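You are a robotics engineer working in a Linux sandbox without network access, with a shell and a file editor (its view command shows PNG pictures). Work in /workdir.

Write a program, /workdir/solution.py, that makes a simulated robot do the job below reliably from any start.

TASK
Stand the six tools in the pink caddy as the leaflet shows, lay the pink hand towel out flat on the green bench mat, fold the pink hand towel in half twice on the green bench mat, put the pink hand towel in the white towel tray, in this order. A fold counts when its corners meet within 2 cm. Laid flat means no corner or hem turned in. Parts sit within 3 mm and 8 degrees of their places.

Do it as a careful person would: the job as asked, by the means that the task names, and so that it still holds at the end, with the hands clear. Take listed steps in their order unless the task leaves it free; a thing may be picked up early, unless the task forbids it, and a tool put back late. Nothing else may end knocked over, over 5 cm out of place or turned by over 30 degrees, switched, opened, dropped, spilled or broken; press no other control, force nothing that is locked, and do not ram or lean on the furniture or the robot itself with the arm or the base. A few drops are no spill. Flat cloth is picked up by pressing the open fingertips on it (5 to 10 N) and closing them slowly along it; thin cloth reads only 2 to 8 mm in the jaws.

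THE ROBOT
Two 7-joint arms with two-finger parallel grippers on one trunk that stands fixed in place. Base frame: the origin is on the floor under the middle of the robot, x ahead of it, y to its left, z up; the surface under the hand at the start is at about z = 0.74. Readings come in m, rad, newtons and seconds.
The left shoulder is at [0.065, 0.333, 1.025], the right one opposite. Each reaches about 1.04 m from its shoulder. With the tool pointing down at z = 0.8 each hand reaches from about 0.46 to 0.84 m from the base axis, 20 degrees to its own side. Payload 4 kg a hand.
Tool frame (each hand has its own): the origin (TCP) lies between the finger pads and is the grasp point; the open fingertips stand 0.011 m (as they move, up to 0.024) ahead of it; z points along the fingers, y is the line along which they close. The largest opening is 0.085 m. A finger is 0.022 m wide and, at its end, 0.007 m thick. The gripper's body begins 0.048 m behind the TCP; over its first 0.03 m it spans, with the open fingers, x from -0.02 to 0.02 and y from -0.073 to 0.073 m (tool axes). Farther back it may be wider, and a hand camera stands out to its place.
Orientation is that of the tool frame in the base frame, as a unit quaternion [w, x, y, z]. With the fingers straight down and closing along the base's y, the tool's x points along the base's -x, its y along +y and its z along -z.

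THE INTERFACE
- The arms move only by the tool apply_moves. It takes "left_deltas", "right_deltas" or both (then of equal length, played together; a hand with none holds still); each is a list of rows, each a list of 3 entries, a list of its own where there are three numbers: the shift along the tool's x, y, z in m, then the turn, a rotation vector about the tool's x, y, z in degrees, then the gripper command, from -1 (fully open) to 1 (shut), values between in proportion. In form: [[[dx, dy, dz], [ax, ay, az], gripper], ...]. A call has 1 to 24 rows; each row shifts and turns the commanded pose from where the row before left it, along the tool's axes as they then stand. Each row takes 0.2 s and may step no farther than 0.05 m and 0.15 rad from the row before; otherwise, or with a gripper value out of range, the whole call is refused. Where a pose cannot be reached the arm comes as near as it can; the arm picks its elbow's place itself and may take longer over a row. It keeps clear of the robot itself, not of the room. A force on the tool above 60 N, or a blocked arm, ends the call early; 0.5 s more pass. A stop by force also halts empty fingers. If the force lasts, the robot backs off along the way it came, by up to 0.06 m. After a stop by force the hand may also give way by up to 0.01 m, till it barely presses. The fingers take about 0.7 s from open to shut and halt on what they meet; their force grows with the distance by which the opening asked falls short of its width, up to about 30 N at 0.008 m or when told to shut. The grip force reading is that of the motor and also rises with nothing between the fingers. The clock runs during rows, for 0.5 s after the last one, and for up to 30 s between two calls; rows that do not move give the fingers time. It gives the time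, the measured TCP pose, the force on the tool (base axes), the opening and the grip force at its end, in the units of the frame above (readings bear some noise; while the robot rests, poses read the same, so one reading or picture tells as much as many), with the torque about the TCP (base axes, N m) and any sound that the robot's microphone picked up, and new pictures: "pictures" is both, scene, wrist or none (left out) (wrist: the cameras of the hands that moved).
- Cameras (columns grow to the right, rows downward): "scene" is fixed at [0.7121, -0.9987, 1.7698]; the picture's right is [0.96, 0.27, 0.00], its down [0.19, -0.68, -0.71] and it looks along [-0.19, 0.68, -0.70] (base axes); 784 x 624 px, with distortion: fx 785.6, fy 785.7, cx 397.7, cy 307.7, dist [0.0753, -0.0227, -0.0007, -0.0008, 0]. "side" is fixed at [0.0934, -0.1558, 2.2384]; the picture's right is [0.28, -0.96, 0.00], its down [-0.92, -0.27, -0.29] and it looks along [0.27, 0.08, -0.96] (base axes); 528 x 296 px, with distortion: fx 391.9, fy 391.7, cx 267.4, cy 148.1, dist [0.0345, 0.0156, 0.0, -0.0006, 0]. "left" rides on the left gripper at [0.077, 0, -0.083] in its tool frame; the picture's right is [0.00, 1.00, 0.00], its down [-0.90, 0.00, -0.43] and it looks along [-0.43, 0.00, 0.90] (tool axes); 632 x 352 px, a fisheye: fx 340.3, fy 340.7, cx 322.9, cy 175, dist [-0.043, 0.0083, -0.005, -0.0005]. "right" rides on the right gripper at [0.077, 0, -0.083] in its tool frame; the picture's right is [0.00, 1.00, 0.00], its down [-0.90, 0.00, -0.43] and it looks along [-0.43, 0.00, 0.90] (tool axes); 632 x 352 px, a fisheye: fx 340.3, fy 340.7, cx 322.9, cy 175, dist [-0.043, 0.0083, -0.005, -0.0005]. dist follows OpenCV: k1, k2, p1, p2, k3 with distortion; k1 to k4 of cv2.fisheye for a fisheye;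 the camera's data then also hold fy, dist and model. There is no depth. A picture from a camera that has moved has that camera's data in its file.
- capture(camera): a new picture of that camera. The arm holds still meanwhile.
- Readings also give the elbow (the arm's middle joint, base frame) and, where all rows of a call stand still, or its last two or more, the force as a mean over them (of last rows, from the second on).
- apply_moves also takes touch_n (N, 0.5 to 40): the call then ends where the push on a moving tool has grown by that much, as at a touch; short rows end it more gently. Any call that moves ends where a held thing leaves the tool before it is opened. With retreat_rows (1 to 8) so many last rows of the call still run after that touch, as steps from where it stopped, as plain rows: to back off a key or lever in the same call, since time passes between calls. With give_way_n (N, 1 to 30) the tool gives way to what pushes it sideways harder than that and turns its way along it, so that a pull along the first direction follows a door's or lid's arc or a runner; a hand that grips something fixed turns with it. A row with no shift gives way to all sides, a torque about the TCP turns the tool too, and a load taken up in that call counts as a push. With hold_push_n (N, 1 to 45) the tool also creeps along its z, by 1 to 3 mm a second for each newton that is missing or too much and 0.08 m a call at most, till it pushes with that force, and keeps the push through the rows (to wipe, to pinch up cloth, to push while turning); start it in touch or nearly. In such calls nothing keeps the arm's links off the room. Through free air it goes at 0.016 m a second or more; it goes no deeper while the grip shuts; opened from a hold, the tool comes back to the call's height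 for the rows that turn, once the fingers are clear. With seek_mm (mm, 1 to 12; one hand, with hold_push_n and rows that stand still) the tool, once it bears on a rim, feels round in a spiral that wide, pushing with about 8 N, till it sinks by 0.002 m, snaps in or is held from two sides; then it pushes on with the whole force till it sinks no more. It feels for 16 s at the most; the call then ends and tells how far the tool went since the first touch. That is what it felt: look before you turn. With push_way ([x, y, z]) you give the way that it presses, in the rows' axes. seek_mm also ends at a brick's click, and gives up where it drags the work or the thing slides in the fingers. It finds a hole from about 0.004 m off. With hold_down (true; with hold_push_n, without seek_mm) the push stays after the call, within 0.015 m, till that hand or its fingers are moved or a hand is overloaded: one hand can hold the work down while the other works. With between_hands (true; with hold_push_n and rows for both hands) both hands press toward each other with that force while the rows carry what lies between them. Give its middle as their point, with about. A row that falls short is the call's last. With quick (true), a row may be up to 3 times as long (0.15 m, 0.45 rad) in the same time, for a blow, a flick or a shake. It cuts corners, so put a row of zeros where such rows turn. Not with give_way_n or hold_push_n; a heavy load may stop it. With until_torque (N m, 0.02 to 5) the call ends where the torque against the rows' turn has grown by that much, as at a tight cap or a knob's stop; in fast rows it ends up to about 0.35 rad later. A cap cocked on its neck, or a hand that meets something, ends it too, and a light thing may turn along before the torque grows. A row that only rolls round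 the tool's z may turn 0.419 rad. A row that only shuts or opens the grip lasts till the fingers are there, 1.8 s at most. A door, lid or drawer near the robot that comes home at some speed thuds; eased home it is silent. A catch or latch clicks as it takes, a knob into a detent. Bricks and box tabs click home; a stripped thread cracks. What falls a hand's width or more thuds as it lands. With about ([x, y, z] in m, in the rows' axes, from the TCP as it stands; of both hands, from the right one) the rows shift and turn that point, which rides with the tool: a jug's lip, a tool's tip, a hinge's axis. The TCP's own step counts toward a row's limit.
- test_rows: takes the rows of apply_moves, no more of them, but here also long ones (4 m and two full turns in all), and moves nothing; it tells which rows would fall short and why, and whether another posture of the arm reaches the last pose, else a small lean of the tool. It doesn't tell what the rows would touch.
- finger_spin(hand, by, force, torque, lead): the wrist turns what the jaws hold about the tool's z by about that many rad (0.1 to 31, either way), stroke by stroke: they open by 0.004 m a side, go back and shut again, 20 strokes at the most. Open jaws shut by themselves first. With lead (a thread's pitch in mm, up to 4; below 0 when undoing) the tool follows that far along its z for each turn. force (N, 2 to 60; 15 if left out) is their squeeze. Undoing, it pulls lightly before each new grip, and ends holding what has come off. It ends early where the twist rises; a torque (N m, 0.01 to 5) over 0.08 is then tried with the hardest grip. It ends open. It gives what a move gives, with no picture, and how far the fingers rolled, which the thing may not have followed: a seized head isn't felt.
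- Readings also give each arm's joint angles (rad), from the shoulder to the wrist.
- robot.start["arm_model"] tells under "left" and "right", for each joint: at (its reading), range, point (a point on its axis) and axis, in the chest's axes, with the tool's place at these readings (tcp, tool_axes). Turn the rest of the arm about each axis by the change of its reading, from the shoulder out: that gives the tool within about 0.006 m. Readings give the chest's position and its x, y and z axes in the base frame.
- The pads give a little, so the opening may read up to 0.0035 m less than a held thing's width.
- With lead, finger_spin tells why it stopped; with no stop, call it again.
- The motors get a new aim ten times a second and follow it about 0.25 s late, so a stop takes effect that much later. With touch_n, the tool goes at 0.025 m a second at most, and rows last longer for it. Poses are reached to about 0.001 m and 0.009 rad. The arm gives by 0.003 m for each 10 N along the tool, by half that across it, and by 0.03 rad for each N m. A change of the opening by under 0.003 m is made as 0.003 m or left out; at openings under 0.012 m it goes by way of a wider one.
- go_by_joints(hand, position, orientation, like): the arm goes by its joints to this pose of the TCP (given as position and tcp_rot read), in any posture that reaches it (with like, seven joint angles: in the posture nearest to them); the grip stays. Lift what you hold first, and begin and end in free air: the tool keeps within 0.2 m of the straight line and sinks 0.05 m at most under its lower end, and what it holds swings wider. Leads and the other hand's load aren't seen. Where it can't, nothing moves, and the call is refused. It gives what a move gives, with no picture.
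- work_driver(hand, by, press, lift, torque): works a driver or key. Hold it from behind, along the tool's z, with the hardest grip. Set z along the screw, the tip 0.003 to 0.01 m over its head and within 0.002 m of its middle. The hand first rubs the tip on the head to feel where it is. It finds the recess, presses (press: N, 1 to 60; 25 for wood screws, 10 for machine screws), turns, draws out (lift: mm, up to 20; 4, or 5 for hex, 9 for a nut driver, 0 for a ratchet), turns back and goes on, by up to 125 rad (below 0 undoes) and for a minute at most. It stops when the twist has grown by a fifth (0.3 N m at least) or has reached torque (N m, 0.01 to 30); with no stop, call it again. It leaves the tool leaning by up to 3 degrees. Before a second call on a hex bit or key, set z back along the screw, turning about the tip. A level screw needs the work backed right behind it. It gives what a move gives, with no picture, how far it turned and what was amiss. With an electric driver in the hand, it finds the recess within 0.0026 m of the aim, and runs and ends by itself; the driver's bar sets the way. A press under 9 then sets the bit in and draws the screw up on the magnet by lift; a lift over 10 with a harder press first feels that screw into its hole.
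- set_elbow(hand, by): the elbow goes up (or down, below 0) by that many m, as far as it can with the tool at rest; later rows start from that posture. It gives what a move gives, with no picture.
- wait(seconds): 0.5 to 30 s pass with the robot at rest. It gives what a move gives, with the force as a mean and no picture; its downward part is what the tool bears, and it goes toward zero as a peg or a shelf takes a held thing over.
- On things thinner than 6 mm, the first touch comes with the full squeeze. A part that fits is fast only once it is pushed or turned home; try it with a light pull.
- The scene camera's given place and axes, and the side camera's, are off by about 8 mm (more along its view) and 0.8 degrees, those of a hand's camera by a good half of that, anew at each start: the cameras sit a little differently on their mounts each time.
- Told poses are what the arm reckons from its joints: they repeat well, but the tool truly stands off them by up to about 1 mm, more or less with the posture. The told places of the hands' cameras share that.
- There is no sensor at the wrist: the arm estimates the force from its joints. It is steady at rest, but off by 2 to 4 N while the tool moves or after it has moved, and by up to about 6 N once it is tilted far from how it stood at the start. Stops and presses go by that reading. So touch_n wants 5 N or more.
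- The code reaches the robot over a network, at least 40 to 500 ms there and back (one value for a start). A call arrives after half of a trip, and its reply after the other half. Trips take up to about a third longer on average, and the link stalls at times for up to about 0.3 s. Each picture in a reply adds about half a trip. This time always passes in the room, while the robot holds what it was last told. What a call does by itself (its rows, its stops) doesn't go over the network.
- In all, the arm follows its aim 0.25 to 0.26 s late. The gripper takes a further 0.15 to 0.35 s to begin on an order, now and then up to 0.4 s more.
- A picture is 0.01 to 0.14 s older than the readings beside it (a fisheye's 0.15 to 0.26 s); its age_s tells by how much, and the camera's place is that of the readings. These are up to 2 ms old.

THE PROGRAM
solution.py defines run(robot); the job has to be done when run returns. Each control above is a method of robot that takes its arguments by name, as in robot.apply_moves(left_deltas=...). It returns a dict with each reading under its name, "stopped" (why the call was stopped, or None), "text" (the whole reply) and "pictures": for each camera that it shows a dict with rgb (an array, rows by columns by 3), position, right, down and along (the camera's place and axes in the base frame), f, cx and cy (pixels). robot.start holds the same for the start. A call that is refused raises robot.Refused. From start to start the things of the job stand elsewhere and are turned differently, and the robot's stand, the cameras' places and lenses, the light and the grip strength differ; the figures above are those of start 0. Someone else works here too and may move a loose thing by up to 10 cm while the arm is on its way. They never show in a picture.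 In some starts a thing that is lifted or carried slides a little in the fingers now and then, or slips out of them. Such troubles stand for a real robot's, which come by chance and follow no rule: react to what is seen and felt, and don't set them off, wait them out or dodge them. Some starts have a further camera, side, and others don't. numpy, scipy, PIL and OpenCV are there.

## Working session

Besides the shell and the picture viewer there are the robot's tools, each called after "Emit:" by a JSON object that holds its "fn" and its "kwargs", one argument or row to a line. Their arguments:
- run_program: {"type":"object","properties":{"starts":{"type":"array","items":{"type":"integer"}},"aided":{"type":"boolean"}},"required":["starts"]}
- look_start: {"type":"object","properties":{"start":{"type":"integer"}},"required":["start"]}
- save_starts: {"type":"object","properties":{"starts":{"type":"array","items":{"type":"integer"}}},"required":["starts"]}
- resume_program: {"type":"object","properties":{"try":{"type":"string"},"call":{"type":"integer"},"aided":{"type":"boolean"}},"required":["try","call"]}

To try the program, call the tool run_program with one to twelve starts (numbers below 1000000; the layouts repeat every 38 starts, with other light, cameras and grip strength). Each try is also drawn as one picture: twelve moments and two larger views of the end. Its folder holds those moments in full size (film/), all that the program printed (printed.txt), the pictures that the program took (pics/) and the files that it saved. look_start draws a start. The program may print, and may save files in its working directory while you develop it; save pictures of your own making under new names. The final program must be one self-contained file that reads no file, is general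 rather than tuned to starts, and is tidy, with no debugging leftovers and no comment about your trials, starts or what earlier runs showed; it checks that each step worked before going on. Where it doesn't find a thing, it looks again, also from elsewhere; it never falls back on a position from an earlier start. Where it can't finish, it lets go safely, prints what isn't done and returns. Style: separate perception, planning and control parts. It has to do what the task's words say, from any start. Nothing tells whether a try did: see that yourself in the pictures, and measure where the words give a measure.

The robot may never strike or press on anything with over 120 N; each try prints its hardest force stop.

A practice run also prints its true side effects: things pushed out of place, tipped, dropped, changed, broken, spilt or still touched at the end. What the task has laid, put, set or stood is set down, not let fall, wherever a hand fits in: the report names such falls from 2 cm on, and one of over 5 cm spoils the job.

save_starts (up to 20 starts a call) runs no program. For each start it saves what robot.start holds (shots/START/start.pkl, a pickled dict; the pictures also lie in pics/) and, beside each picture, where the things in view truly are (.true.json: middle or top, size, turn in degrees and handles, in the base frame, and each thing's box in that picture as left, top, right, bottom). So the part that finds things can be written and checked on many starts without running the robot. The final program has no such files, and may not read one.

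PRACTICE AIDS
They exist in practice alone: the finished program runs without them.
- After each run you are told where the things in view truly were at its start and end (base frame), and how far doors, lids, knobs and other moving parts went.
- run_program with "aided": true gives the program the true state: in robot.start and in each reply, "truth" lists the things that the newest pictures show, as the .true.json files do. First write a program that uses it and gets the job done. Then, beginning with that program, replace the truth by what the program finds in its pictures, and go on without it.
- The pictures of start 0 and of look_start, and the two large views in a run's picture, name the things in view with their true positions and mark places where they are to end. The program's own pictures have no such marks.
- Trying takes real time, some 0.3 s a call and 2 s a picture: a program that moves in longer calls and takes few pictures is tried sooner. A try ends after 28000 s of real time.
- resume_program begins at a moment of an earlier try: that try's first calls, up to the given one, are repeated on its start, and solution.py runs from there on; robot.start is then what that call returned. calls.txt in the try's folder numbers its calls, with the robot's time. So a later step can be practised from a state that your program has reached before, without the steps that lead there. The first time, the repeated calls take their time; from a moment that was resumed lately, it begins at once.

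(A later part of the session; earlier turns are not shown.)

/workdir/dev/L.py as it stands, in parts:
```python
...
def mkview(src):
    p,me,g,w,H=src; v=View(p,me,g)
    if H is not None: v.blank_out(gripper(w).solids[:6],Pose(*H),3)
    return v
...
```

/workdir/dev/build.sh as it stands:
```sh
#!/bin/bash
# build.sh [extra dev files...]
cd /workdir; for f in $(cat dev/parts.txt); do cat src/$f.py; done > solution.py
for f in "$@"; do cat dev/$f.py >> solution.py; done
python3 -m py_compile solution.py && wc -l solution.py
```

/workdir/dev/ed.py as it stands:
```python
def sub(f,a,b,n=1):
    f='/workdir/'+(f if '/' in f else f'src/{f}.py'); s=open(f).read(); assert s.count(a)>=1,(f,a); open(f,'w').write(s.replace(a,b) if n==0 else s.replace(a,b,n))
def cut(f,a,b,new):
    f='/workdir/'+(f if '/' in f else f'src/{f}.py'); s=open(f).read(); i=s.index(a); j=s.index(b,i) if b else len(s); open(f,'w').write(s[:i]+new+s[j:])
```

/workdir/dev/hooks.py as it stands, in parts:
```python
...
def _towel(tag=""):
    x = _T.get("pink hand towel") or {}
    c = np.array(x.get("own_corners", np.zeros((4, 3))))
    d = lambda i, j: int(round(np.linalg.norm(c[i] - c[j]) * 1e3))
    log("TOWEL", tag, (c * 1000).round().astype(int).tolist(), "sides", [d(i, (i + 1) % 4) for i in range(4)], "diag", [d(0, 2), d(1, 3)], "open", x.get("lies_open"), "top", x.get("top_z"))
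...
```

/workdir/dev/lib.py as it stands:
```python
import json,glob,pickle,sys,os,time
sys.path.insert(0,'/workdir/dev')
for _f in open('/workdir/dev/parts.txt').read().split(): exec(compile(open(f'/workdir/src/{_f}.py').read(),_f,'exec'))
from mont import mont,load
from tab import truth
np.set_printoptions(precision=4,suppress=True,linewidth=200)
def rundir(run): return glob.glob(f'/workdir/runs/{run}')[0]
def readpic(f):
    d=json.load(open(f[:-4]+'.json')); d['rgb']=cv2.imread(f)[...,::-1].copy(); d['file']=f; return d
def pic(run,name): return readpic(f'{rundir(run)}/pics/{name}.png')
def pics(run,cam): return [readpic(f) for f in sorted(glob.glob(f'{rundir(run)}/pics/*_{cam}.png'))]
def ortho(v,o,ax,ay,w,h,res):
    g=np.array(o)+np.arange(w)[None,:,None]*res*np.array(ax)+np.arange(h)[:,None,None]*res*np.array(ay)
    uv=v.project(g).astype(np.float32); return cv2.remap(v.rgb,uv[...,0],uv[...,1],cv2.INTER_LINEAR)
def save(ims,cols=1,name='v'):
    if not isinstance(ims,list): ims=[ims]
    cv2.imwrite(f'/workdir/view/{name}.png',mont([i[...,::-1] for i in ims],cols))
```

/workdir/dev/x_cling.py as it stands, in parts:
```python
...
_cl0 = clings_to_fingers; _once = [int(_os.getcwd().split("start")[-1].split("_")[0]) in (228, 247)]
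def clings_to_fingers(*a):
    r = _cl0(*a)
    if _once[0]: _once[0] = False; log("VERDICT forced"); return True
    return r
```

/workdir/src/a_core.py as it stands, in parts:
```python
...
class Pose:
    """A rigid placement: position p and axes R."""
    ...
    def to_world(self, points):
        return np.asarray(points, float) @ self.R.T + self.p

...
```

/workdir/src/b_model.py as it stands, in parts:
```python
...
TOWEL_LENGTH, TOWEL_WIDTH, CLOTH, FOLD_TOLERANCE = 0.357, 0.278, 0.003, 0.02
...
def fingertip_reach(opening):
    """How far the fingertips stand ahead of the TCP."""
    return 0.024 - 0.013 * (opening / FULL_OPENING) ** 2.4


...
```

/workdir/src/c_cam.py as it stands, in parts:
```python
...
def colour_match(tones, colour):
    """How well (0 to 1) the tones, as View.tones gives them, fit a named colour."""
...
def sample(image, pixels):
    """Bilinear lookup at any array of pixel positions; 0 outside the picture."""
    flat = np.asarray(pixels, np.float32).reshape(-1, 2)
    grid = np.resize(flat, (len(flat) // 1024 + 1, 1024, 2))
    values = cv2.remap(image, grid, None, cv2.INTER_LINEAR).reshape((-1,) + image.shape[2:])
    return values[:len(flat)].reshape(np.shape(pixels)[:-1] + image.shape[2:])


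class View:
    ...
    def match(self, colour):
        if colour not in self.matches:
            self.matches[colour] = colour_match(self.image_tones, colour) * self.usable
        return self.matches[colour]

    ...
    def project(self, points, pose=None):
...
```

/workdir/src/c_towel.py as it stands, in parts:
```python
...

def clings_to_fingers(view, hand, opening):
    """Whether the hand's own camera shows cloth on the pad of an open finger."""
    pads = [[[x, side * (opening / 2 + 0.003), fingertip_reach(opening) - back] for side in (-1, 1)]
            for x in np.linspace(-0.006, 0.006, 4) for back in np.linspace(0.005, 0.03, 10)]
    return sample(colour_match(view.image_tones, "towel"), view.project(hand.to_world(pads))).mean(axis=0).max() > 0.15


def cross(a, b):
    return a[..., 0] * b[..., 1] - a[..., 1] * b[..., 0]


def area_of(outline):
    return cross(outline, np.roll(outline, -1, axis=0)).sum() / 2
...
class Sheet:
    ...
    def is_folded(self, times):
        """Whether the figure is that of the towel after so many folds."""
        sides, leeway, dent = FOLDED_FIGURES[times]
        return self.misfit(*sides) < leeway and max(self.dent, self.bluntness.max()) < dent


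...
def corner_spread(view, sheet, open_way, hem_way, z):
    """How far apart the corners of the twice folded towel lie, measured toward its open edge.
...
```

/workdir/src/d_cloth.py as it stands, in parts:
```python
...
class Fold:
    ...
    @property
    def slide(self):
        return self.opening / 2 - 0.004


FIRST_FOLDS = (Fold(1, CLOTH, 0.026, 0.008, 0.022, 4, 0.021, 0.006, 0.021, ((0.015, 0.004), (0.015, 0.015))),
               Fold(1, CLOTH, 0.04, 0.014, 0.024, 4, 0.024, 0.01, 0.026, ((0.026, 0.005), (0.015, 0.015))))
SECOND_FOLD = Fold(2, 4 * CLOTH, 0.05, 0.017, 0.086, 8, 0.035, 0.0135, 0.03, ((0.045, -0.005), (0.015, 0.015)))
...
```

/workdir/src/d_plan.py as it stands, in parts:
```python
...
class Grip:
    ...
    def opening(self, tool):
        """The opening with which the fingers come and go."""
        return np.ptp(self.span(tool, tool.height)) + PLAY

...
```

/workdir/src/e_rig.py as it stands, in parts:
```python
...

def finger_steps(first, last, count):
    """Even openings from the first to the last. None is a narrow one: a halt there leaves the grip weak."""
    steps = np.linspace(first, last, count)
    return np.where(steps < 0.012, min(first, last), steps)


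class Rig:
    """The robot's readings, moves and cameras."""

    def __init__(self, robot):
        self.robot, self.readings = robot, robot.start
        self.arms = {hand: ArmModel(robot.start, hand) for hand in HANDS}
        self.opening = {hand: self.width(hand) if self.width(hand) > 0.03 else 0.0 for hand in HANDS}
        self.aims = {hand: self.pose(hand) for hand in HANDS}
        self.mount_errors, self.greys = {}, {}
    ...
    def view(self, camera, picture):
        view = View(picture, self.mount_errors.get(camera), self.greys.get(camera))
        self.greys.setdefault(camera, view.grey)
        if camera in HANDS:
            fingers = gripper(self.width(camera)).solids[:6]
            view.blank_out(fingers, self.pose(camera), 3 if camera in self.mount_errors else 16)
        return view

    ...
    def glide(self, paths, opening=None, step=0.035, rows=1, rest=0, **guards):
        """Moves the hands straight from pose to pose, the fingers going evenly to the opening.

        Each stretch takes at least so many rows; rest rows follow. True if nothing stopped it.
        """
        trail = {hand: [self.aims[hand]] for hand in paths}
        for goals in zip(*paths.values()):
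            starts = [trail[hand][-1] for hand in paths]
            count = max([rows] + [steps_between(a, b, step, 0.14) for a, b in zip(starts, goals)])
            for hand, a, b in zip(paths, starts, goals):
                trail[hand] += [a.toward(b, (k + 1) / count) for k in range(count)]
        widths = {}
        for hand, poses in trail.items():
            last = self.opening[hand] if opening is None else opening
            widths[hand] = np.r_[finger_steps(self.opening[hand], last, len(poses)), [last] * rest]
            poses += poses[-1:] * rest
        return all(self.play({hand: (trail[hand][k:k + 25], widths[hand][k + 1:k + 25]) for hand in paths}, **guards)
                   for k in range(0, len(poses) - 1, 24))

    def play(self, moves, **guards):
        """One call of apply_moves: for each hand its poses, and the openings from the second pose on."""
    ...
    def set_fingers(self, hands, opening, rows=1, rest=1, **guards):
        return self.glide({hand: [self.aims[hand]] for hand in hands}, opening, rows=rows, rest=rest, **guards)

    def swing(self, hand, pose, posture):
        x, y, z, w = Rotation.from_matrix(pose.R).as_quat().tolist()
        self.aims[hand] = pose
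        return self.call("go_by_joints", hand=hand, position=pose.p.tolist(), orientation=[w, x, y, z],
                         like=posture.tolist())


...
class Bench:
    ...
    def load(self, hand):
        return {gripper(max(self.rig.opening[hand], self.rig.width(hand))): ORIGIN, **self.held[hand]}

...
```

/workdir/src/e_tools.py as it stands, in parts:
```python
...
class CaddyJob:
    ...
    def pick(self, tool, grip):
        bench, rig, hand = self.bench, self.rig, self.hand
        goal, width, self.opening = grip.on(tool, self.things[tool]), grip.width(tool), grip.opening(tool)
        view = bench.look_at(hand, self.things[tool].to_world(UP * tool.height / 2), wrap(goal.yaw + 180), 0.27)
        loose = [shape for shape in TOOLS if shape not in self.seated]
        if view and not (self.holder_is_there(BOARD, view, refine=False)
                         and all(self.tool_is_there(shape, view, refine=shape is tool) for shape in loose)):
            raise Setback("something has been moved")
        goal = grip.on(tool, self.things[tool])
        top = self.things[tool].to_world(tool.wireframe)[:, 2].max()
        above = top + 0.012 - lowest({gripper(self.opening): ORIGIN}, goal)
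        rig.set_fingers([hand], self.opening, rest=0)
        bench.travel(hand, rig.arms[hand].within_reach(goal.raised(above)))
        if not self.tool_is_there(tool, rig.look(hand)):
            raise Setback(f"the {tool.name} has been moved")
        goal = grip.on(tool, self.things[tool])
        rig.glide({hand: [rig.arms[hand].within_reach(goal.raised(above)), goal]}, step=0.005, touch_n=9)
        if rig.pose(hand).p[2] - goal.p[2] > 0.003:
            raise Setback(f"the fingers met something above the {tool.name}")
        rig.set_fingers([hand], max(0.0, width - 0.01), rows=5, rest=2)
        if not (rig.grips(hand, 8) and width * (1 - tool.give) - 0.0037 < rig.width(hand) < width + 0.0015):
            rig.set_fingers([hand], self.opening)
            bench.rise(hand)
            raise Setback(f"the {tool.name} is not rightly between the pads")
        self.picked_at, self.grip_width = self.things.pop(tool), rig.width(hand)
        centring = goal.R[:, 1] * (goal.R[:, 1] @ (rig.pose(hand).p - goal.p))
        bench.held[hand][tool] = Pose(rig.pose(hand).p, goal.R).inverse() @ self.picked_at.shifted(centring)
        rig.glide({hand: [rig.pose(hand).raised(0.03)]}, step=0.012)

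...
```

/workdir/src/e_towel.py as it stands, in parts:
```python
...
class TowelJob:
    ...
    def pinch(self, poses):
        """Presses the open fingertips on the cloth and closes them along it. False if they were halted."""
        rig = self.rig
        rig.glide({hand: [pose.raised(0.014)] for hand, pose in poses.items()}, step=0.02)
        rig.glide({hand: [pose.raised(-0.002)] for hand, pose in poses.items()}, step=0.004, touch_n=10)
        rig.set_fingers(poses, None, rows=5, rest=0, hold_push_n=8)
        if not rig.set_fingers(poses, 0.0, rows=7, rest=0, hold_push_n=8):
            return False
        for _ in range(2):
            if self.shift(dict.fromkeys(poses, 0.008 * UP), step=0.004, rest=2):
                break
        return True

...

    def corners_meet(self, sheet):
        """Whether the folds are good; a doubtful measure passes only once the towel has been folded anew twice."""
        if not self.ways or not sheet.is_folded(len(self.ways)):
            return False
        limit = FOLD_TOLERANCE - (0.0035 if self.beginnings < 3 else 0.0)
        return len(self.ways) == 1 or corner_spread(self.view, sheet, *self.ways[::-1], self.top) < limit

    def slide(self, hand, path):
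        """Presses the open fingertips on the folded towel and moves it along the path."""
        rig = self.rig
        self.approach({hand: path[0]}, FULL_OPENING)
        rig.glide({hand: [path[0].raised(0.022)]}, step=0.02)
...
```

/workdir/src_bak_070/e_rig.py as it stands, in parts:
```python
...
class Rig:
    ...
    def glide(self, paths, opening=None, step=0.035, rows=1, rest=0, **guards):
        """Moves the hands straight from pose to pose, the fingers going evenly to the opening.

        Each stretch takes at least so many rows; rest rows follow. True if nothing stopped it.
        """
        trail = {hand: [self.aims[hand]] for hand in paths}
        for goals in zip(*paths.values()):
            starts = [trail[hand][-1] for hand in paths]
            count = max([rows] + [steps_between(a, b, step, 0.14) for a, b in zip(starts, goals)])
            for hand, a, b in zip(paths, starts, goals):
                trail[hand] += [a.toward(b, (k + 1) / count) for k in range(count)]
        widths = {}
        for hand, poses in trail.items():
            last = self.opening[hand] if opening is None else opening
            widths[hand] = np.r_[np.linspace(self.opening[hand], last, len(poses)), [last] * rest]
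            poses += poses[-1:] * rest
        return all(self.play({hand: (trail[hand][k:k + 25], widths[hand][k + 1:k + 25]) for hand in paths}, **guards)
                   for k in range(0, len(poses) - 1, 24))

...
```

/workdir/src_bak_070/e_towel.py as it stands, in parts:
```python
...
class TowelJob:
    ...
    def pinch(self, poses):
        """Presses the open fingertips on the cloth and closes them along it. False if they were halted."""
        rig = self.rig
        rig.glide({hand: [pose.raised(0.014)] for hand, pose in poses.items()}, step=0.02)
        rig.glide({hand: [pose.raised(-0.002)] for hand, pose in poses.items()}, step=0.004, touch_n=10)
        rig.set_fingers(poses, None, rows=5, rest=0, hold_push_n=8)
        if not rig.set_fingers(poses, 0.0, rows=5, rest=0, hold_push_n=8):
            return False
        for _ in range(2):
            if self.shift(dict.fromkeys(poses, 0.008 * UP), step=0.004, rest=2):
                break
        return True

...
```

View /workdir/view/v.png

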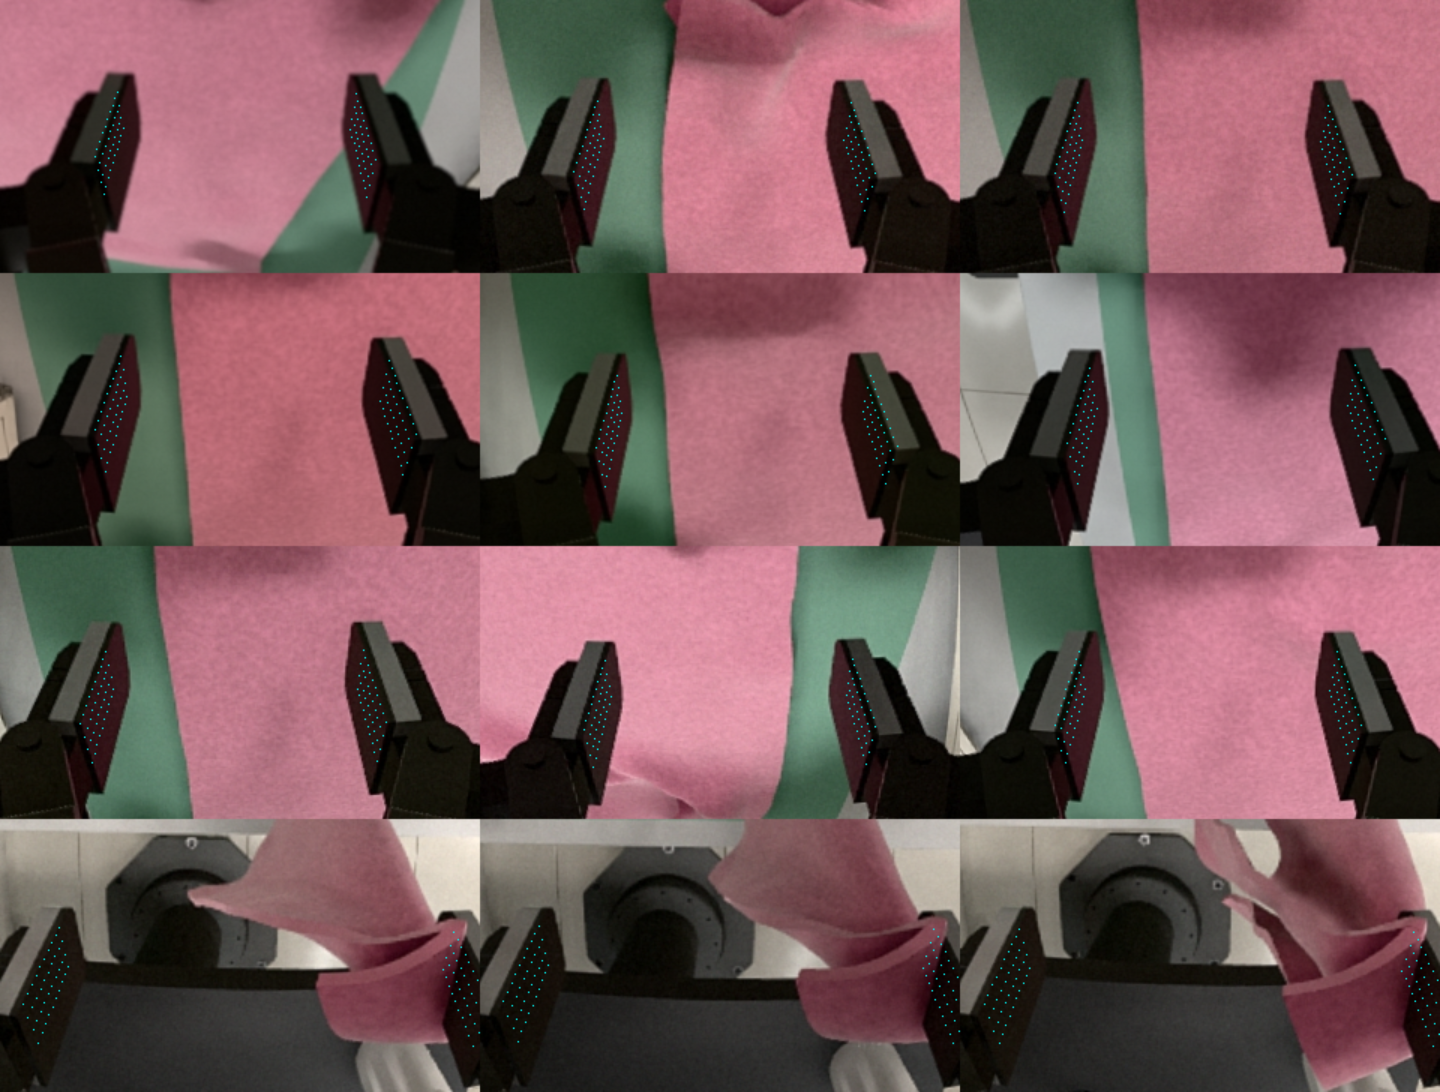

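```bash
cd /workdir && cat > dev/t54.py <<'E'
exec(open('/workdir/dev/L.py').read())
fs=sorted(glob.glob('/workdir/runs/072_*/d*_cling.pkl'))+[f'/workdir/runs/070_start203/d{n}_towel.pkl' for n in (227,252,277,302,325)]
for f in fs:
    src=pickle.load(open(f,'rb'))['view']; v=mkview(src); w=src[3]; H=Pose(*src[4])
    pads=np.array([[[x, side*(w/2+0.003), fingertip_reach(w)-back] for side in (-1,1)] for x in np.linspace(-0.006,0.006,4) for back in np.linspace(0.005,0.03,10)])
    uv=v.project(H.to_world(pads)); light=v.image.max(axis=-1); M=colour_match(v.image_tones,"towel")
    ref=np.median(light[(M>0.5)&(v.usable>0)])
    m=sample(M,uv); li=sample(light,uv)
    print(f[14:40], 'ref %.0f'%ref, 'p85', np.percentile(li,85,axis=0).round(0), (np.percentile(li,85,axis=0).max()/ref).round(2), [ float((m*(li>t*ref)).mean(0).max().round(2)) for t in (0.3,0.35,0.4,0.45,0.5)])
E
timeout 200 python3 dev/t54.py
```

```text
072_start228/d038_cling.pk ref 195 p85 [50. 43.] 0.26 [0.0, 0.0, 0.0, 0.0, 0.0]
072_start232/d042_cling.pk ref 213 p85 [59. 46.] 0.28 [0.0, 0.0, 0.0, 0.0, 0.0]
072_start232/d087_cling.pk ref 195 p85 [54. 38.] 0.28 [0.0, 0.0, 0.0, 0.0, 0.0]
072_start240/d037_cling.pk ref 196 p85 [39. 31.] 0.2 [0.0, 0.0, 0.0, 0.0, 0.0]
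072_start240/d038_cling.pk ref 189 p85 [40. 52.] 0.28 [0.0, 0.0, 0.0, 0.0, 0.0]
072_start240/d071_cling.pk ref 211 p85 [48. 44.] 0.23 [0.0, 0.0, 0.0, 0.0, 0.0]
072_start240/d139_cling.pk ref 190 p85 [33. 57.] 0.3 [0.0, 0.0, 0.0, 0.0, 0.0]
072_start241/d039_cling.pk ref 191 p85 [65. 34.] 0.34 [0.0, 0.0, 0.0, 0.0, 0.0]
072_start241/d040_cling.pk ref 201 p85 [49. 53.] 0.26 [0.0, 0.0, 0.0, 0.0, 0.0]
072_start241/d062_cling.pk ref 190 p85 [52. 43.] 0.27 [0.0, 0.0, 0.0, 0.0, 0.0]
072_start241/d063_cling.pk ref 172 p85 [45. 46.] 0.27 [0.0, 0.0, 0.0, 0.0, 0.0]
072_start241/d085_cling.pk ref 179 p85 [77. 37.] 0.43 [0.0, 0.0, 0.0, 0.0, 0.0]
072_start241/d116_cling.pk ref 191 p85 [43. 27.] 0.23 [0.0, 0.0, 0.0, 0.0, 0.0]
072_start241/d117_cling.pk ref 170 p85 [28. 36.] 0.21 [0.0, 0.0, 0.0, 0.0, 0.0]
072_start241/d143_cling.pk ref 187 p85 [69. 39.] 0.37 [0.0, 0.0, 0.0, 0.0, 0.0]
072_start241/d144_cling.pk ref 136 p85 [37. 41.] 0.3 [0.0, 0.0, 0.0, 0.0, 0.0]
072_start247/d037_cling.pk ref 230 p85 [92. 50.] 0.4 [0.18000000715255737, 0.0, 0.0, 0.0, 0.0]
072_start247/d089_cling.pk ref 235 p85 [71. 70.] 0.3 [0.07999999821186066, 0.0, 0.0, 0.0, 0.0]
072_start248/d039_cling.pk ref 213 p85 [70. 44.] 0.33 [0.0, 0.0, 0.0, 0.0, 0.0]
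072_start248/d069_cling.pk ref 193 p85 [47. 39.] 0.24 [0.0, 0.0, 0.0, 0.0, 0.0]
072_start249/d039_cling.pk ref 196 p85 [76. 43.] 0.39 [0.0, 0.0, 0.0, 0.0, 0.0]
072_start249/d040_cling.pk ref 179 p85 [40. 50.] 0.28 [0.0, 0.0, 0.0, 0.0, 0.0]
072_start249/d064_cling.pk ref 175 p85 [36. 35.] 0.21 [0.0, 0.0, 0.0, 0.0, 0.0]
072_start249/d065_cling.pk ref 175 p85 [31. 23.] 0.18 [0.0, 0.0, 0.0, 0.0, 0.0]
072_start249/d170_cling.pk ref 128 p85 [31. 32.] 0.25 [0.0, 0.0, 0.0, 0.0, 0.0]
072_start249/d171_cling.pk ref 167 p85 [75. 29.] 0.45 [0.0, 0.0, 0.0, 0.0, 0.0]
072_start250/d039_cling.pk ref 253 p85 [78. 85.] 0.34 [0.0, 0.0, 0.0, 0.0, 0.0]
072_start250/d040_cling.pk ref 225 p85 [40. 38.] 0.18 [0.0, 0.0, 0.0, 0.0, 0.0]
072_start252/d039_cling.pk ref 192 p85 [ 47. 109.] 0.57 [0.0, 0.0, 0.0, 0.0, 0.0]
072_start252/d040_cling.pk ref 223 p85 [50. 58.] 0.26 [0.0, 0.0, 0.0, 0.0, 0.0]
072_start252/d069_cling.pk ref 227 p85 [81. 44.] 0.36 [0.10999999940395355, 0.09000000357627869, 0.0, 0.0, 0.0]
072_start253/d039_cling.pk ref 189 p85 [49. 32.] 0.26 [0.0, 0.0, 0.0, 0.0, 0.0]
072_start253/d068_cling.pk ref 195 p85 [46. 32.] 0.24 [0.0, 0.0, 0.0, 0.0, 0.0]
072_start254/d041_cling.pk ref 183 p85 [55. 66.] 0.36 [0.20000000298023224, 0.0, 0.0, 0.0, 0.0]
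072_start254/d069_cling.pk ref 155 p85 [53. 35.] 0.34 [0.0, 0.0, 0.0, 0.0, 0.0]
072_start254/d070_cling.pk ref 154 p85 [51. 19.] 0.33 [0.0, 0.0, 0.0, 0.0, 0.0]
072_start255/d042_cling.pk ref 210 p85 [ 87. 101.] 0.48 [0.0, 0.0, 0.0, 0.0, 0.0]
072_start255/d070_cling.pk ref 158 p85 [59. 30.] 0.37 [0.09000000357627869, 0.05000000074505806, 0.009999999776482582, 0.0, 0.0]
072_start255/d071_cling.pk ref 202 p85 [ 87. 103.] 0.51 [0.25, 0.23999999463558197, 0.17000000178813934, 0.11999999731779099, 0.019999999552965164]
072_start255/d101_cling.pk ref 201 p85 [39. 41.] 0.2 [0.0, 0.0, 0.0, 0.0, 0.0]
072_start255/d126_cling.pk ref 109 p85 [28. 26.] 0.25 [0.0, 0.0, 0.0, 0.0, 0.0]
072_start255/d127_cling.pk ref 196 p85 [31. 46.] 0.23 [0.0, 0.0, 0.0, 0.0, 0.0]
072_start255/d149_cling.pk ref 217 p85 [51. 54.] 0.25 [0.0, 0.0, 0.0, 0.0, 0.0]
070_start203/d227_towel.pk ref 134 p85 [26. 82.] 0.61 [0.30000001192092896, 0.30000001192092896, 0.20000000298023224, 0.20000000298023224, 0.18000000715255737]
070_start203/d252_towel.pk ref 114 p85 [21. 81.] 0.71 [0.30000001192092896, 0.30000001192092896, 0.30000001192092896, 0.2800000011920929, 0.25]
070_start203/d277_towel.pk ref 125 p85 [25. 68.] 0.54 [0.30000001192092896, 0.27000001072883606, 0.2199999988079071, 0.20000000298023224, 0.18000000715255737]
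070_start203/d302_towel.pk ref 113 p85 [23. 57.] 0.5 [0.27000001072883606, 0.23999999463558197, 0.20000000298023224, 0.20000000298023224, 0.15000000596046448]
070_start203/d325_towel.pk ref 114 p85 [24. 53.] 0.47 [0.2199999988079071, 0.20000000298023224, 0.20000000298023224, 0.18000000715255737, 0.15000000596046448]
```

```bash
cd /workdir && cp -r src src_bak_072 && cat > /tmp/e.py <<'E'
exec(open('/workdir/dev/ed.py').read())
cut('e_rig','def finger_steps','class Rig:','')
sub('e_rig','np.r_[finger_steps(self.opening[hand], last, len(poses)), [last] * rest]','np.r_[np.linspace(self.opening[hand], last, len(poses)), [last] * rest]')
sub('e_rig','''    def swing(self, hand, pose, posture):''','''    def grasp(self, hand, opening):
        """Closes the fingers slowly, but through narrow openings in one go: a halt there leaves the grip weak."""
        widths = np.r_[np.linspace(self.opening[hand], opening, 6)[1:], opening, opening]
        return self.play({hand: ([self.aims[hand]] * 8, np.where(widths < 0.012, opening, widths))})

    def swing(self, hand, pose, posture):''')
sub('e_tools','rig.set_fingers([hand], max(0.0, width - 0.01), rows=5, rest=2)','rig.grasp(hand, max(0.0, width - 0.01))')
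sub('e_towel','0.0, rows=7, rest=0, hold_push_n=8','0.0, rows=5, rest=0, hold_push_n=8')
sub('d_cloth','0.021, 0.006, 0.021','0.021, 0.008, 0.021')
sub('d_cloth','0.024, 0.01, 0.026','0.024, 0.012, 0.026')
cut('c_towel','def clings_to_fingers','def cross(','''def clings_to_fingers(view, hand, opening):
    """Whether the hand's own camera shows cloth on an open finger's pad, brighter than the tint it sheds there."""
    light, cloth = view.image.max(axis=-1), view.match("towel") > 0.5
    if not cloth.any():
        return False
    pads = [[[x, side * (opening / 2 + 0.003), fingertip_reach(opening) - back] for side in (-1, 1)]
            for x in np.linspace(-0.006, 0.006, 4) for back in np.linspace(0.005, 0.03, 10)]
    bright = colour_match(view.image_tones, "towel") * (light > 0.45 * np.median(light[cloth]))
    return sample(bright, view.project(hand.to_world(pads))).mean(axis=0).max() > 0.15


''')
cut('e_towel','    def corners_meet','    def slide(','''    def corners_meet(self, sheet):
        """Whether the folds are good. A fresh fold is judged strictly, till the towel has been folded anew twice."""
        if not self.ways or not sheet.is_folded(len(self.ways)):
            return False
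        strict = self.steps_done == 1 and self.beginnings < 3
        if len(self.ways) == 1:
            return not strict or sheet.dent < 0.0089
        limit = FOLD_TOLERANCE + (-0.002 if strict else 0.002)
        return corner_spread(self.view, sheet, *self.ways[::-1], self.top) < limit

''')
E
cat dev/ed.py; python3 /tmp/e.py && dev/build.sh && diff -r src_bak_070 src; cat dev/t51.py
```

```text
def sub(f,a,b,n=1):
    f='/workdir/'+(f if '/' in f else f'src/{f}.py'); s=open(f).read(); assert s.count(a)>=1,(f,a); open(f,'w').write(s.replace(a,b) if n==0 else s.replace(a,b,n))
def cut(f,a,b,new):
    f='/workdir/'+(f if '/' in f else f'src/{f}.py'); s=open(f).read(); i=s.index(a); j=s.index(b,i) if b else len(s); open(f,'w').write(s[:i]+new+s[j:])
2780 solution.py
diff -r src_bak_070/c_towel.py src/c_towel.py
55a56,66
> def clings_to_fingers(view, hand, opening):
>     """Whether the hand's own camera shows cloth on an open finger's pad, brighter than the tint it sheds there."""
>     light, cloth = view.image.max(axis=-1), view.match("towel") > 0.5
>     if not cloth.any():
>         return False
>     pads = [[[x, side * (opening / 2 + 0.003), fingertip_reach(opening) - back] for side in (-1, 1)]
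>             for x in np.linspace(-0.006, 0.006, 4) for back in np.linspace(0.005, 0.03, 10)]
>     bright = colour_match(view.image_tones, "towel") * (light > 0.45 * np.median(light[cloth]))
>     return sample(bright, view.project(hand.to_world(pads))).mean(axis=0).max() > 0.15
> 
> 
diff -r src_bak_070/d_cloth.py src/d_cloth.py
8c8
< FARTHEST_HANG, HANDY_REACH, FIRST_SKEW = 0.21, 0.5, 2.5
---
> FARTHEST_HANG, HANDY_REACH, FIRST_SKEW = 0.21, 0.5, 2.4
115,116c115,116
< FIRST_FOLDS = (Fold(1, CLOTH, 0.026, 0.008, 0.022, 4, 0.021, 0.009, 0.021, ((0.015, 0.004), (0.015, 0.015))),
<                Fold(1, CLOTH, 0.04, 0.014, 0.024, 4, 0.024, 0.013, 0.026, ((0.026, 0.005), (0.015, 0.015))))
---
> FIRST_FOLDS = (Fold(1, CLOTH, 0.026, 0.008, 0.022, 4, 0.021, 0.008, 0.021, ((0.015, 0.004), (0.015, 0.015))),
>                Fold(1, CLOTH, 0.04, 0.014, 0.024, 4, 0.024, 0.012, 0.026, ((0.026, 0.005), (0.015, 0.015))))
404a405,411
> 
> 
> def plan_holding_down(around, lay):
>     """A pose in which a hand's open fingertips stand on the middle of the cloth just laid; or None."""
>     point = at_height(lay.end - 0.2 * direction(lay.way), BENCH_Z + CLOTH)
>     poses = (by_fingertips(point, hand_axes(yaw, 0), PINCH_OPENING) for yaw in (180, 90, 270, 0))
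>     return next((pose for pose in poses if has_room(around, pose, PINCH_OPENING) and at_ease(around.arm, pose)), None)
diff -r src_bak_070/e_rig.py src/e_rig.py
28,29c28,29
<     def grips(self, hand):
<         return self.readings[f"{hand}_finger_force"] > 4 and self.width(hand) > 0.0004
---
>     def grips(self, hand, force=4):
>         return self.readings[f"{hand}_finger_force"] > force and self.width(hand) > 0.0004
87a88,92
> 
>     def grasp(self, hand, opening):
>         """Closes the fingers slowly, but through narrow openings in one go: a halt there leaves the grip weak."""
>         widths = np.r_[np.linspace(self.opening[hand], opening, 6)[1:], opening, opening]
>         return self.play({hand: ([self.aims[hand]] * 8, np.where(widths < 0.012, opening, widths))})
diff -r src_bak_070/e_tools.py src/e_tools.py
121,122c121,122
<         rig.set_fingers([hand], max(0.0, width - 0.01), rows=5, rest=2)
<         if not max(0.0005, width * (1 - tool.give) - 0.0037) < rig.width(hand) < width + 0.0015:
---
>         rig.grasp(hand, max(0.0, width - 0.01))
>         if not (rig.grips(hand, 8) and width * (1 - tool.give) - 0.0037 < rig.width(hand) < width + 0.0015):
diff -r src_bak_070/e_towel.py src/e_towel.py
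106,107c106,119
<     def lift_off(self, hands):
<         """Takes the hands up from the cloth; two of them then part."""
---
>     def strip(self, hand, lay):
>         """Pulls a hand out of cloth that clings to it, while the other hand holds the towel down."""
>         rig, helper = self.rig, other(hand)
>         pose = plan_holding_down(self.arounds()[helper], lay)
>         if pose is not None:
>             rig.set_fingers([helper], PINCH_OPENING, rest=0)
>             self.bench.travel(helper, pose.raised(0.03))
>             rig.glide({helper: [pose.raised(-0.004)]}, step=0.004, touch_n=10)
>             rig.glide({hand: [rig.arms[hand].within_reach(rig.aims[hand].raised(0.25))]}, step=0.02)
>             self.bench.rise(helper)
>             self.bench.park(hand)
> 
>     def lift_off(self, hands, laid=None):
>         """Takes the hands up from the cloth, and sees that none takes along what was laid; two of them then part."""
109a122,124
>         for hand in hands if laid else ():
>             if clings_to_fingers(rig.look(hand), rig.pose(hand), rig.width(hand)):
>                 return self.strip(hand, laid)
127c142
<         self.lift_off(holds)
---
>         self.lift_off(holds, lay if lay.wipes else None)
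240c255
<         """Whether the folds are good; a doubtful measure passes only once the towel has been folded anew twice."""
---
>         """Whether the folds are good. A fresh fold is judged strictly, till the towel has been folded anew twice."""
243,244c258,262
<         limit = FOLD_TOLERANCE - (0.0035 if self.beginnings < 3 else 0.0)
<         return len(self.ways) == 1 or corner_spread(self.view, sheet, *self.ways[::-1], self.top) < limit
---
>         strict = self.steps_done == 1 and self.beginnings < 3
>         if len(self.ways) == 1:
>             return not strict or sheet.dent < 0.0089
>         limit = FOLD_TOLERANCE + (-0.002 if strict else 0.002)
>         return corner_spread(self.view, sheet, *self.ways[::-1], self.top) < limit
import sys,re,glob,ast,numpy as np
rows=[]
for f in sorted(sum([glob.glob(f'/workdir/runs/{p}/log.txt') for p in sys.argv[1:]],[])):
    kind='';cur=None
    for l in open(f):
        if 'CARRY' in l:
            way=float(l.split(' way ')[1].split()[0]); kind=l.split()[-1]
            u=np.array([np.cos(np.radians(way)),np.sin(np.radians(way))]); M=np.array([u,[-u[1],u[0]]])
            if kind=='F1': cur=dict(run=f.split('/')[-2],way=round(way),fin=[])
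            elif kind in('L1','L2'): cur=None
        if cur is None: continue
        if 'TOWEL' in l:
            c=np.array(ast.literal_eval(re.search(r'\[\[.*?\]\]',l).group()),float); tag=l.split('TOWEL')[1].split()[0]
            if tag=='hang' and kind=='F1': tops=sorted(np.argsort(c[:,:2]@u)[:2],key=lambda i:-c[i,:2]@M[1])
            if tag=='look' and kind=='F1': cur['e']=[(M@(c[t]-c[3-t])[:2]).round() for t in tops]
            if tag=='look' and kind in('F2','S4','L4'): cur['fin'].append(round(max(np.linalg.norm(a[:2]-b[:2]) for a in c for b in c)))
        if 'SHEET' in l and kind=='F1' and 'e' in cur and 'sheet' not in cur:
            cur['sheet']=l[l.index('sides'):].strip(); cur['dent']=float(l.split('dent')[1].split()[0]); cur['bl']=max(float(x) for x in l.split('blunt [')[1].split(']')[0].split()); rows.append(cur)
for r in sorted(rows,key=lambda r:max(r['dent'],r['bl'])):
    print(r['run'][:12],'%4d'%r['way'],' '.join('%+3d,%+3d'%tuple(e) for e in r['e']),r['sheet'],r['fin'])
```

```bash
cd /workdir && timeout 100 python3 dev/t51.py '06[4-9]_*' '07*' | tail -60; timeout 60 python3 dev/names.py; awk 'length>120' solution.py | head
```

```text
068_start118   -2  -3, +8  +5, +7 sides [175. 283. 177. 278.] dent 2.6 blunt [1. 4. 4. 3.] area 0.495 [18, 17, 18, 80]
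068_start118   -2  -2,+15  -7,+11 sides [175. 286. 172. 279.] dent 2.6 blunt [2. 4. 3. 2.] area 0.493 [17, 17]
068_start141   -1  -1, +4  +4, +6 sides [278. 177. 281. 176.] dent 2.1 blunt [3. 1. 3. 4.] area 0.497 [17, 16, 17]
069_start168    1  -3, +9  +1,+13 sides [280. 176. 284. 174.] dent 2.6 blunt [2. 2. 3. 4.] area 0.498 [18, 17, 20]
067_start76    0  -7,+11  +5,+13 sides [277. 178. 288. 176.] dent 4.0 blunt [1. 1. 5. 5.] area 0.504 [20, 21, 21, 20]
068_start140   -1  -3, +5  +1, +7 sides [277. 176. 282. 177.] dent 3.4 blunt [2. 1. 3. 5.] area 0.497 [15, 16, 14]
069_start170    3  -5, +6  +6, +8 sides [278. 176. 282. 177.] dent 3.6 blunt [2. 2. 4. 5.] area 0.496 [15, 14, 20]
070_start216    2  -8, +6  +2,+11 sides [276. 175. 287. 176.] dent 3.6 blunt [2. 1. 4. 5.] area 0.498 [14, 15, 14]
072_start232   -1  -4, +9  +5,+10 sides [177. 285. 176. 280.] dent 3.0 blunt [2. 5. 4. 2.] area 0.504 [14, 15, 13]
072_start247   -2  -3, +8  +5,+17 sides [280. 177. 284. 173.] dent 3.7 blunt [2. 4. 5. 1.] area 0.497 [10, 10, 15]
072_start250   -3  -8,+13  +5,+14 sides [178. 285. 174. 278.] dent 3.4 blunt [2. 5. 4. 2.] area 0.498 [16, 15, 12]
067_start79    0  -9,+10  +4,+11 sides [280. 176. 285. 176.] dent 5.1 blunt [2. 2. 4. 6.] area 0.501 [17, 19, 25, 28]
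067_start83    0  -4, +7  +5, +9 sides [278. 179. 285. 175.] dent 3.8 blunt [3. 2. 6. 3.] area 0.502 [13, 13, 19, 23]
067_start84 -180  +1,-12  -7, -9 sides [178. 279. 175. 286.] dent 3.9 blunt [6. 3. 2. 4.] area 0.502 [11, 11, 13, 11]
068_start121   -1  -4, +7  +1, +8 sides [176. 282. 176. 277.] dent 3.9 blunt [0. 4. 6. 2.] area 0.495 [284, 17, 18, 15]
069_start152    0  -6, +7  +6, +8 sides [278. 178. 284. 176.] dent 3.5 blunt [2. 1. 6. 4.] area 0.501 [17, 17, 15]
069_start153    0  -8, +6  +4, +9 sides [278. 176. 282. 177.] dent 4.2 blunt [2. 1. 5. 6.] area 0.499 [283, 283, 283, 283, 283, 283, 283, 283, 283, 283, 283, 283, 283, 283, 283, 283, 283, 283, 283, 13, 14, 13]
069_start160  178  +2,-13  -6,-10 sides [178. 277. 171. 288.] dent 3.8 blunt [5. 4. 0. 6.] area 0.496 [12, 12, 13]
069_start161    0  -5,+12  +6, +9 sides [176. 283. 175. 278.] dent 4.5 blunt [0. 6. 6. 2.] area 0.496 [12, 12, 14]
070_start210  179  -2,-12  -8,-10 sides [176. 281. 173. 284.] dent 5.1 blunt [4. 2. 2. 6.] area 0.496 [13, 13, 14]
070_start212   -3 -10,+11  +7,+14 sides [178. 284. 175. 279.] dent 4.3 blunt [2. 6. 5. 3.] area 0.501 [16, 15, 14]
072_start228    0  -7,+14  +8,+14 sides [278. 178. 287. 176.] dent 3.8 blunt [2. 1. 6. 4.] area 0.504 [15, 15, 14]
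067_start100    1  +9, -8 -10, -6 sides [174. 279. 179. 285.] dent 5.6 blunt [2. 5. 7. 3.] area 0.502 [13, 17, 17, 11]
067_start77    3  -9, +9  +3,+11 sides [279. 178. 283. 175.] dent 5.2 blunt [2. 1. 6. 7.] area 0.499 [19]
067_start90  180  -3,-11  -8, -9 sides [175. 279. 174. 287.] dent 4.8 blunt [2. 2. 2. 7.] area 0.498 [19, 19, 17, 15]
067_start95 -179  +4, -9  -8, -5 sides [177. 279. 173. 285.] dent 5.2 blunt [7. 3. 2. 6.] area 0.497 [11, 11, 15, 15]
068_start119   -1  +9, -9  -4, -8 sides [174. 285. 180. 279.] dent 5.6 blunt [3. 3. 7. 5.] area 0.501 [15, 15, 15]
068_start126  179  -1, -9  -6, -7 sides [177. 277. 176. 285.] dent 5.0 blunt [7. 3. 3. 3.] area 0.499 [14, 13, 19, 441]
068_start126 -180 +21, -9  -4, -8 sides [176. 274. 178. 279.] dent 5.4 blunt [7. 1. 3. 1.] area 0.493 [30, 28, 27]
068_start129    0  -9, +7 +14,+12 sides [278. 175. 278. 175.] dent 4.6 blunt [3. 2. 7. 4.] area 0.490 [16, 15, 17]
068_start137   -1 -11, +6  +4, +7 sides [280. 175. 277. 173.] dent 4.7 blunt [3. 2. 4. 7.] area 0.488 [17, 17, 18]
069_start154   -1  -4, +9  +5,+10 sides [179. 284. 175. 277.] dent 4.5 blunt [2. 7. 3. 2.] area 0.500 [11, 10, 9]
069_start158    0  -3, +7  +7,+11 sides [278. 177. 281. 176.] dent 4.8 blunt [2. 3. 7. 3.] area 0.498 [10, 10, 13]
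069_start163   -2  -4, +9  +3,+15 sides [179. 287. 174. 279.] dent 5.6 blunt [3. 7. 2. 3.] area 0.502 [16, 16, 14]
069_start169    1 -13, +7  +2,+11 sides [279. 177. 282. 174.] dent 4.5 blunt [2. 2. 4. 7.] area 0.495 [15, 14, 12]
070_start194    0  -5,+10  +6,+14 sides [279. 177. 291. 175.] dent 5.4 blunt [2. 2. 7. 7.] area 0.505 [27, 442]
070_start194    1  -8,+15  +3,+14 sides [280. 176. 286. 173.] dent 6.1 blunt [1. 1. 4. 7.] area 0.497 [18]
070_start209 -179  -2,-16  -4, -8 sides [287. 174. 279. 173.] dent 4.7 blunt [7. 6. 3. 2.] area 0.496 [11, 11, 18]
070_start215 -180  -4,-12  -8, -9 sides [172. 279. 174. 287.] dent 5.0 blunt [5. 1. 1. 7.] area 0.493 [16, 16, 21]
072_start249    0  +1, +6  +6, +9 sides [177. 283. 176. 278.] dent 4.9 blunt [2. 7. 1. 3.] area 0.498 [13, 12, 13]
072_start254    2 -10, +3  +5,+13 sides [275. 177. 285. 176.] dent 4.7 blunt [2. 1. 6. 7.] area 0.497 [12, 11, 15]
067_start96 -179  +1,-13  -4, -7 sides [179. 278. 174. 286.] dent 5.8 blunt [8. 3. 1. 2.] area 0.502 [11, 11, 14, 17]
068_start138    0  +5, -9  -5, -7 sides [176. 283. 179. 280.] dent 4.9 blunt [3. 4. 8. 3.] area 0.503 [12, 15, 11]
069_start166    0 -12, +7  +6,+11 sides [276. 177. 281. 174.] dent 5.8 blunt [3. 1. 7. 8.] area 0.491 [13, 14, 20]
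070_start211  179  -2,-12  -9, -7 sides [282. 175. 280. 175.] dent 5.4 blunt [8. 2. 2. 2.] area 0.495 [14, 13, 13]
065_start62    0  +9,-14  -6,-10 sides [175. 287. 180. 279.] dent 6.6 blunt [2. 6. 9. 3.] area 0.506 [11, 9, 17]
067_start103    0  -3, +6 +16,+13 sides [278. 177. 278. 177.] dent 7.3 blunt [3. 1. 9. 2.] area 0.496 [16, 16, 15, 24]
070_start214    1  +5,-12 -11, -9 sides [278. 176. 287. 176.] dent 6.0 blunt [2. 1. 9. 4.] area 0.502 [14, 17, 13]
070_start217    0  -9, +8  +5,+12 sides [276. 179. 286. 174.] dent 6.8 blunt [1. 1. 7. 9.] area 0.497 [15, 14, 15]
072_start253    0  -6, +9 +10,+13 sides [278. 179. 287. 176.] dent 6.2 blunt [2. 2. 9. 4.] area 0.504 [14, 12, 13]
070_start214   -1 +10,-11  -1, -4 sides [172. 285. 180. 281.] dent 8.4 blunt [ 3.  6. 10.  5.] area 0.499 [18, 441]
070_start202  179  -3,-12 -11,-10 sides [176. 278. 175. 287.] dent 8.2 blunt [ 2.  2.  1. 11.] area 0.500 [16, 15, 15]
072_start248    2  -6,+10 +18,+16 sides [276. 174. 285. 176.] dent 9.8 blunt [ 4.  1. 11.  3.] area 0.493 [26, 25, 17]
072_start252    1 +11,-12  -2,-12 sides [174. 288. 181. 279.] dent 8.8 blunt [ 3.  2. 11.  4.] area 0.505 [12, 13, 14]
069_start168  179 +21,-12  +6, -4 sides [181. 282. 174. 280.] dent 11.2 blunt [11.  0.  3.  4.] area 0.500 [17, 439]
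069_start163   -3  -8, +7 +18,+15 sides [277. 176. 282. 176.] dent 9.0 blunt [ 4.  1. 12.  5.] area 0.496 [24, 209]
067_start81   -1 +36,-10 +35, -6 sides [282. 192. 286. 189.] dent 11.7 blunt [ 3.  2.  3. 13.] area 0.540 []
072_start240  179 +12,-18  -3,-11 sides [181. 278. 178. 290.] dent 11.3 blunt [13.  3.  5.  1.] area 0.512 [37, 448]
072_start247  180 +11,-14 +12,-14 sides [174. 279. 175. 285.] dent 13.6 blunt [17.  4.  1.  5.] area 0.494 []
undefined self top
unused ['run']
unused methods []
unknown self attrs []
```

```bash
cd /workdir && (timeout 280 python3 dev/fake.py 067_start84 0 1 2>&1 | tail -8); cat dev/st.py; cat dev/film.py
```

```text
look [] 0 62
look [] 0 64
look [] 0 64
SETBACK the towel does not lie flat
look [] 0 64
SETBACK the towel's corners do not come together
Stopped, as the towel's corners do not come together. Not done: laying the towel out flat; folding it twice; putting it in the tray.
end
import sys,re,glob,ast,numpy as np
V='-v' in sys.argv
def fmt(v): return '%+d,%+d'%tuple(np.round(v))
for f in sorted(sum([glob.glob(f'/workdir/runs/{p}/log.txt') for p in sys.argv[1:]],[]),key=lambda f:int(f.split('start')[-1].split('/')[0].split('_')[0])):
    t0=0; out=[]; kind=''; order=None; g=''; pend=False
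    for l in open(f):
        if 'CARRY' in l:
            way=float(l.split(' way ')[1].split()[0]); kind=l.split()[-1]; out.append('|%s w%d'%(kind,round(way)))
            u=np.array([np.cos(np.radians(way)),np.sin(np.radians(way))]); M=np.array([u,[-u[1],u[0]]])
        m=re.findall(r' w=([0-9.]+)',l)
        if ' #' in l:
            t=float(l.split()[0]); n=re.search(r'apply (\d+)',l)
            if n and t-t0>0.2*int(n.group(1))+4.6 and 'touch_n' not in l and 'seek' not in l and out: out.append('~%s'%n.group(1))
            t0=t
        if pend and m: out.append('g'+'/'.join('%.0f'%(float(x)*1e3) for x in m)); pend=False
        if 'hold_push' in l and m and float(m[0])<0.03: pend=True
        if 'left the' in l: out.append('SLIP')
        if 'tool passed' in l: out.append('FORCE')
        if 'SETBACK' in l: out.append('['+l.split('SETBACK')[1].strip()[:50]+']')
        if 'VERDICT' in l: out.append('<'+l.split('VERDICT')[1].strip()[:60]+'>')
        if 'TOWEL' in l:
            c=np.array(ast.literal_eval(re.search(r'\[\[.*?\]\]',l).group()),float); o=l.split(' open ')[1].split()[0]; tag=l.split('TOWEL')[1].split()[0]
            if tag=='hang':
                if kind=='F1': rear=np.argsort(c[:,:2]@u)[:2]; rear=sorted(rear,key=lambda i:-c[i,:2]@M[1]); tops=rear
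                if kind=='F2' : i=int(np.argmin([c[t,:2]@u for t in tops])); order=[3-tops[1-i],tops[1-i],tops[i],3-tops[i]]
            if tag!='look' and not V: continue
            if tag!='look': o=tag[:2]
            if kind=='F1' and tag!='hang': out.append(f"{o} L{fmt(M@(c[tops[0]]-c[3-tops[0]])[:2])} R{fmt(M@(c[tops[1]]-c[3-tops[1]])[:2])}")
            elif kind in('F2','L4','S4') and order and not(kind=='F2' and tag=='hang'):
                h=max(np.linalg.norm(a[:2]-b[:2]) for a in c for b in c)
                out.append(f"{o} "+' '.join(fmt(M@(c[i]-c[order[0]])[:2]) for i in order[1:])+f" ={h:.0f} ^{float(l.split()[-1])*1000-740:.0f}")
            elif tag=='look': out.append(o)
    print(f.split('/')[-2][9:],' '.join(out).replace('|L1 ','|'))

_glide = Rig.glide; _FILM = [False]
def _g(rig, paths, *a, **k):
    n = len(next(iter(paths.values())))
    if n == 5 and _FILM[0]: _towel("hang")
    r = _glide(rig, paths, *a, **k)
    if n == 4 and _FILM[0]: _towel("laid")
    return r
Rig.glide = _g
def _cf(job, holds, lay, *a): _FILM[0] = 1
def _cf0(r, job, holds, lay, *a): _FILM[0] = 0
_wrap(TowelJob, "turn_over", _cf0, _cf)
```

```bash
cd /workdir && dev/build.sh && cp solution.py sol_073.py && cp -r src src_bak_073
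```

```text
2780 solution.py
```

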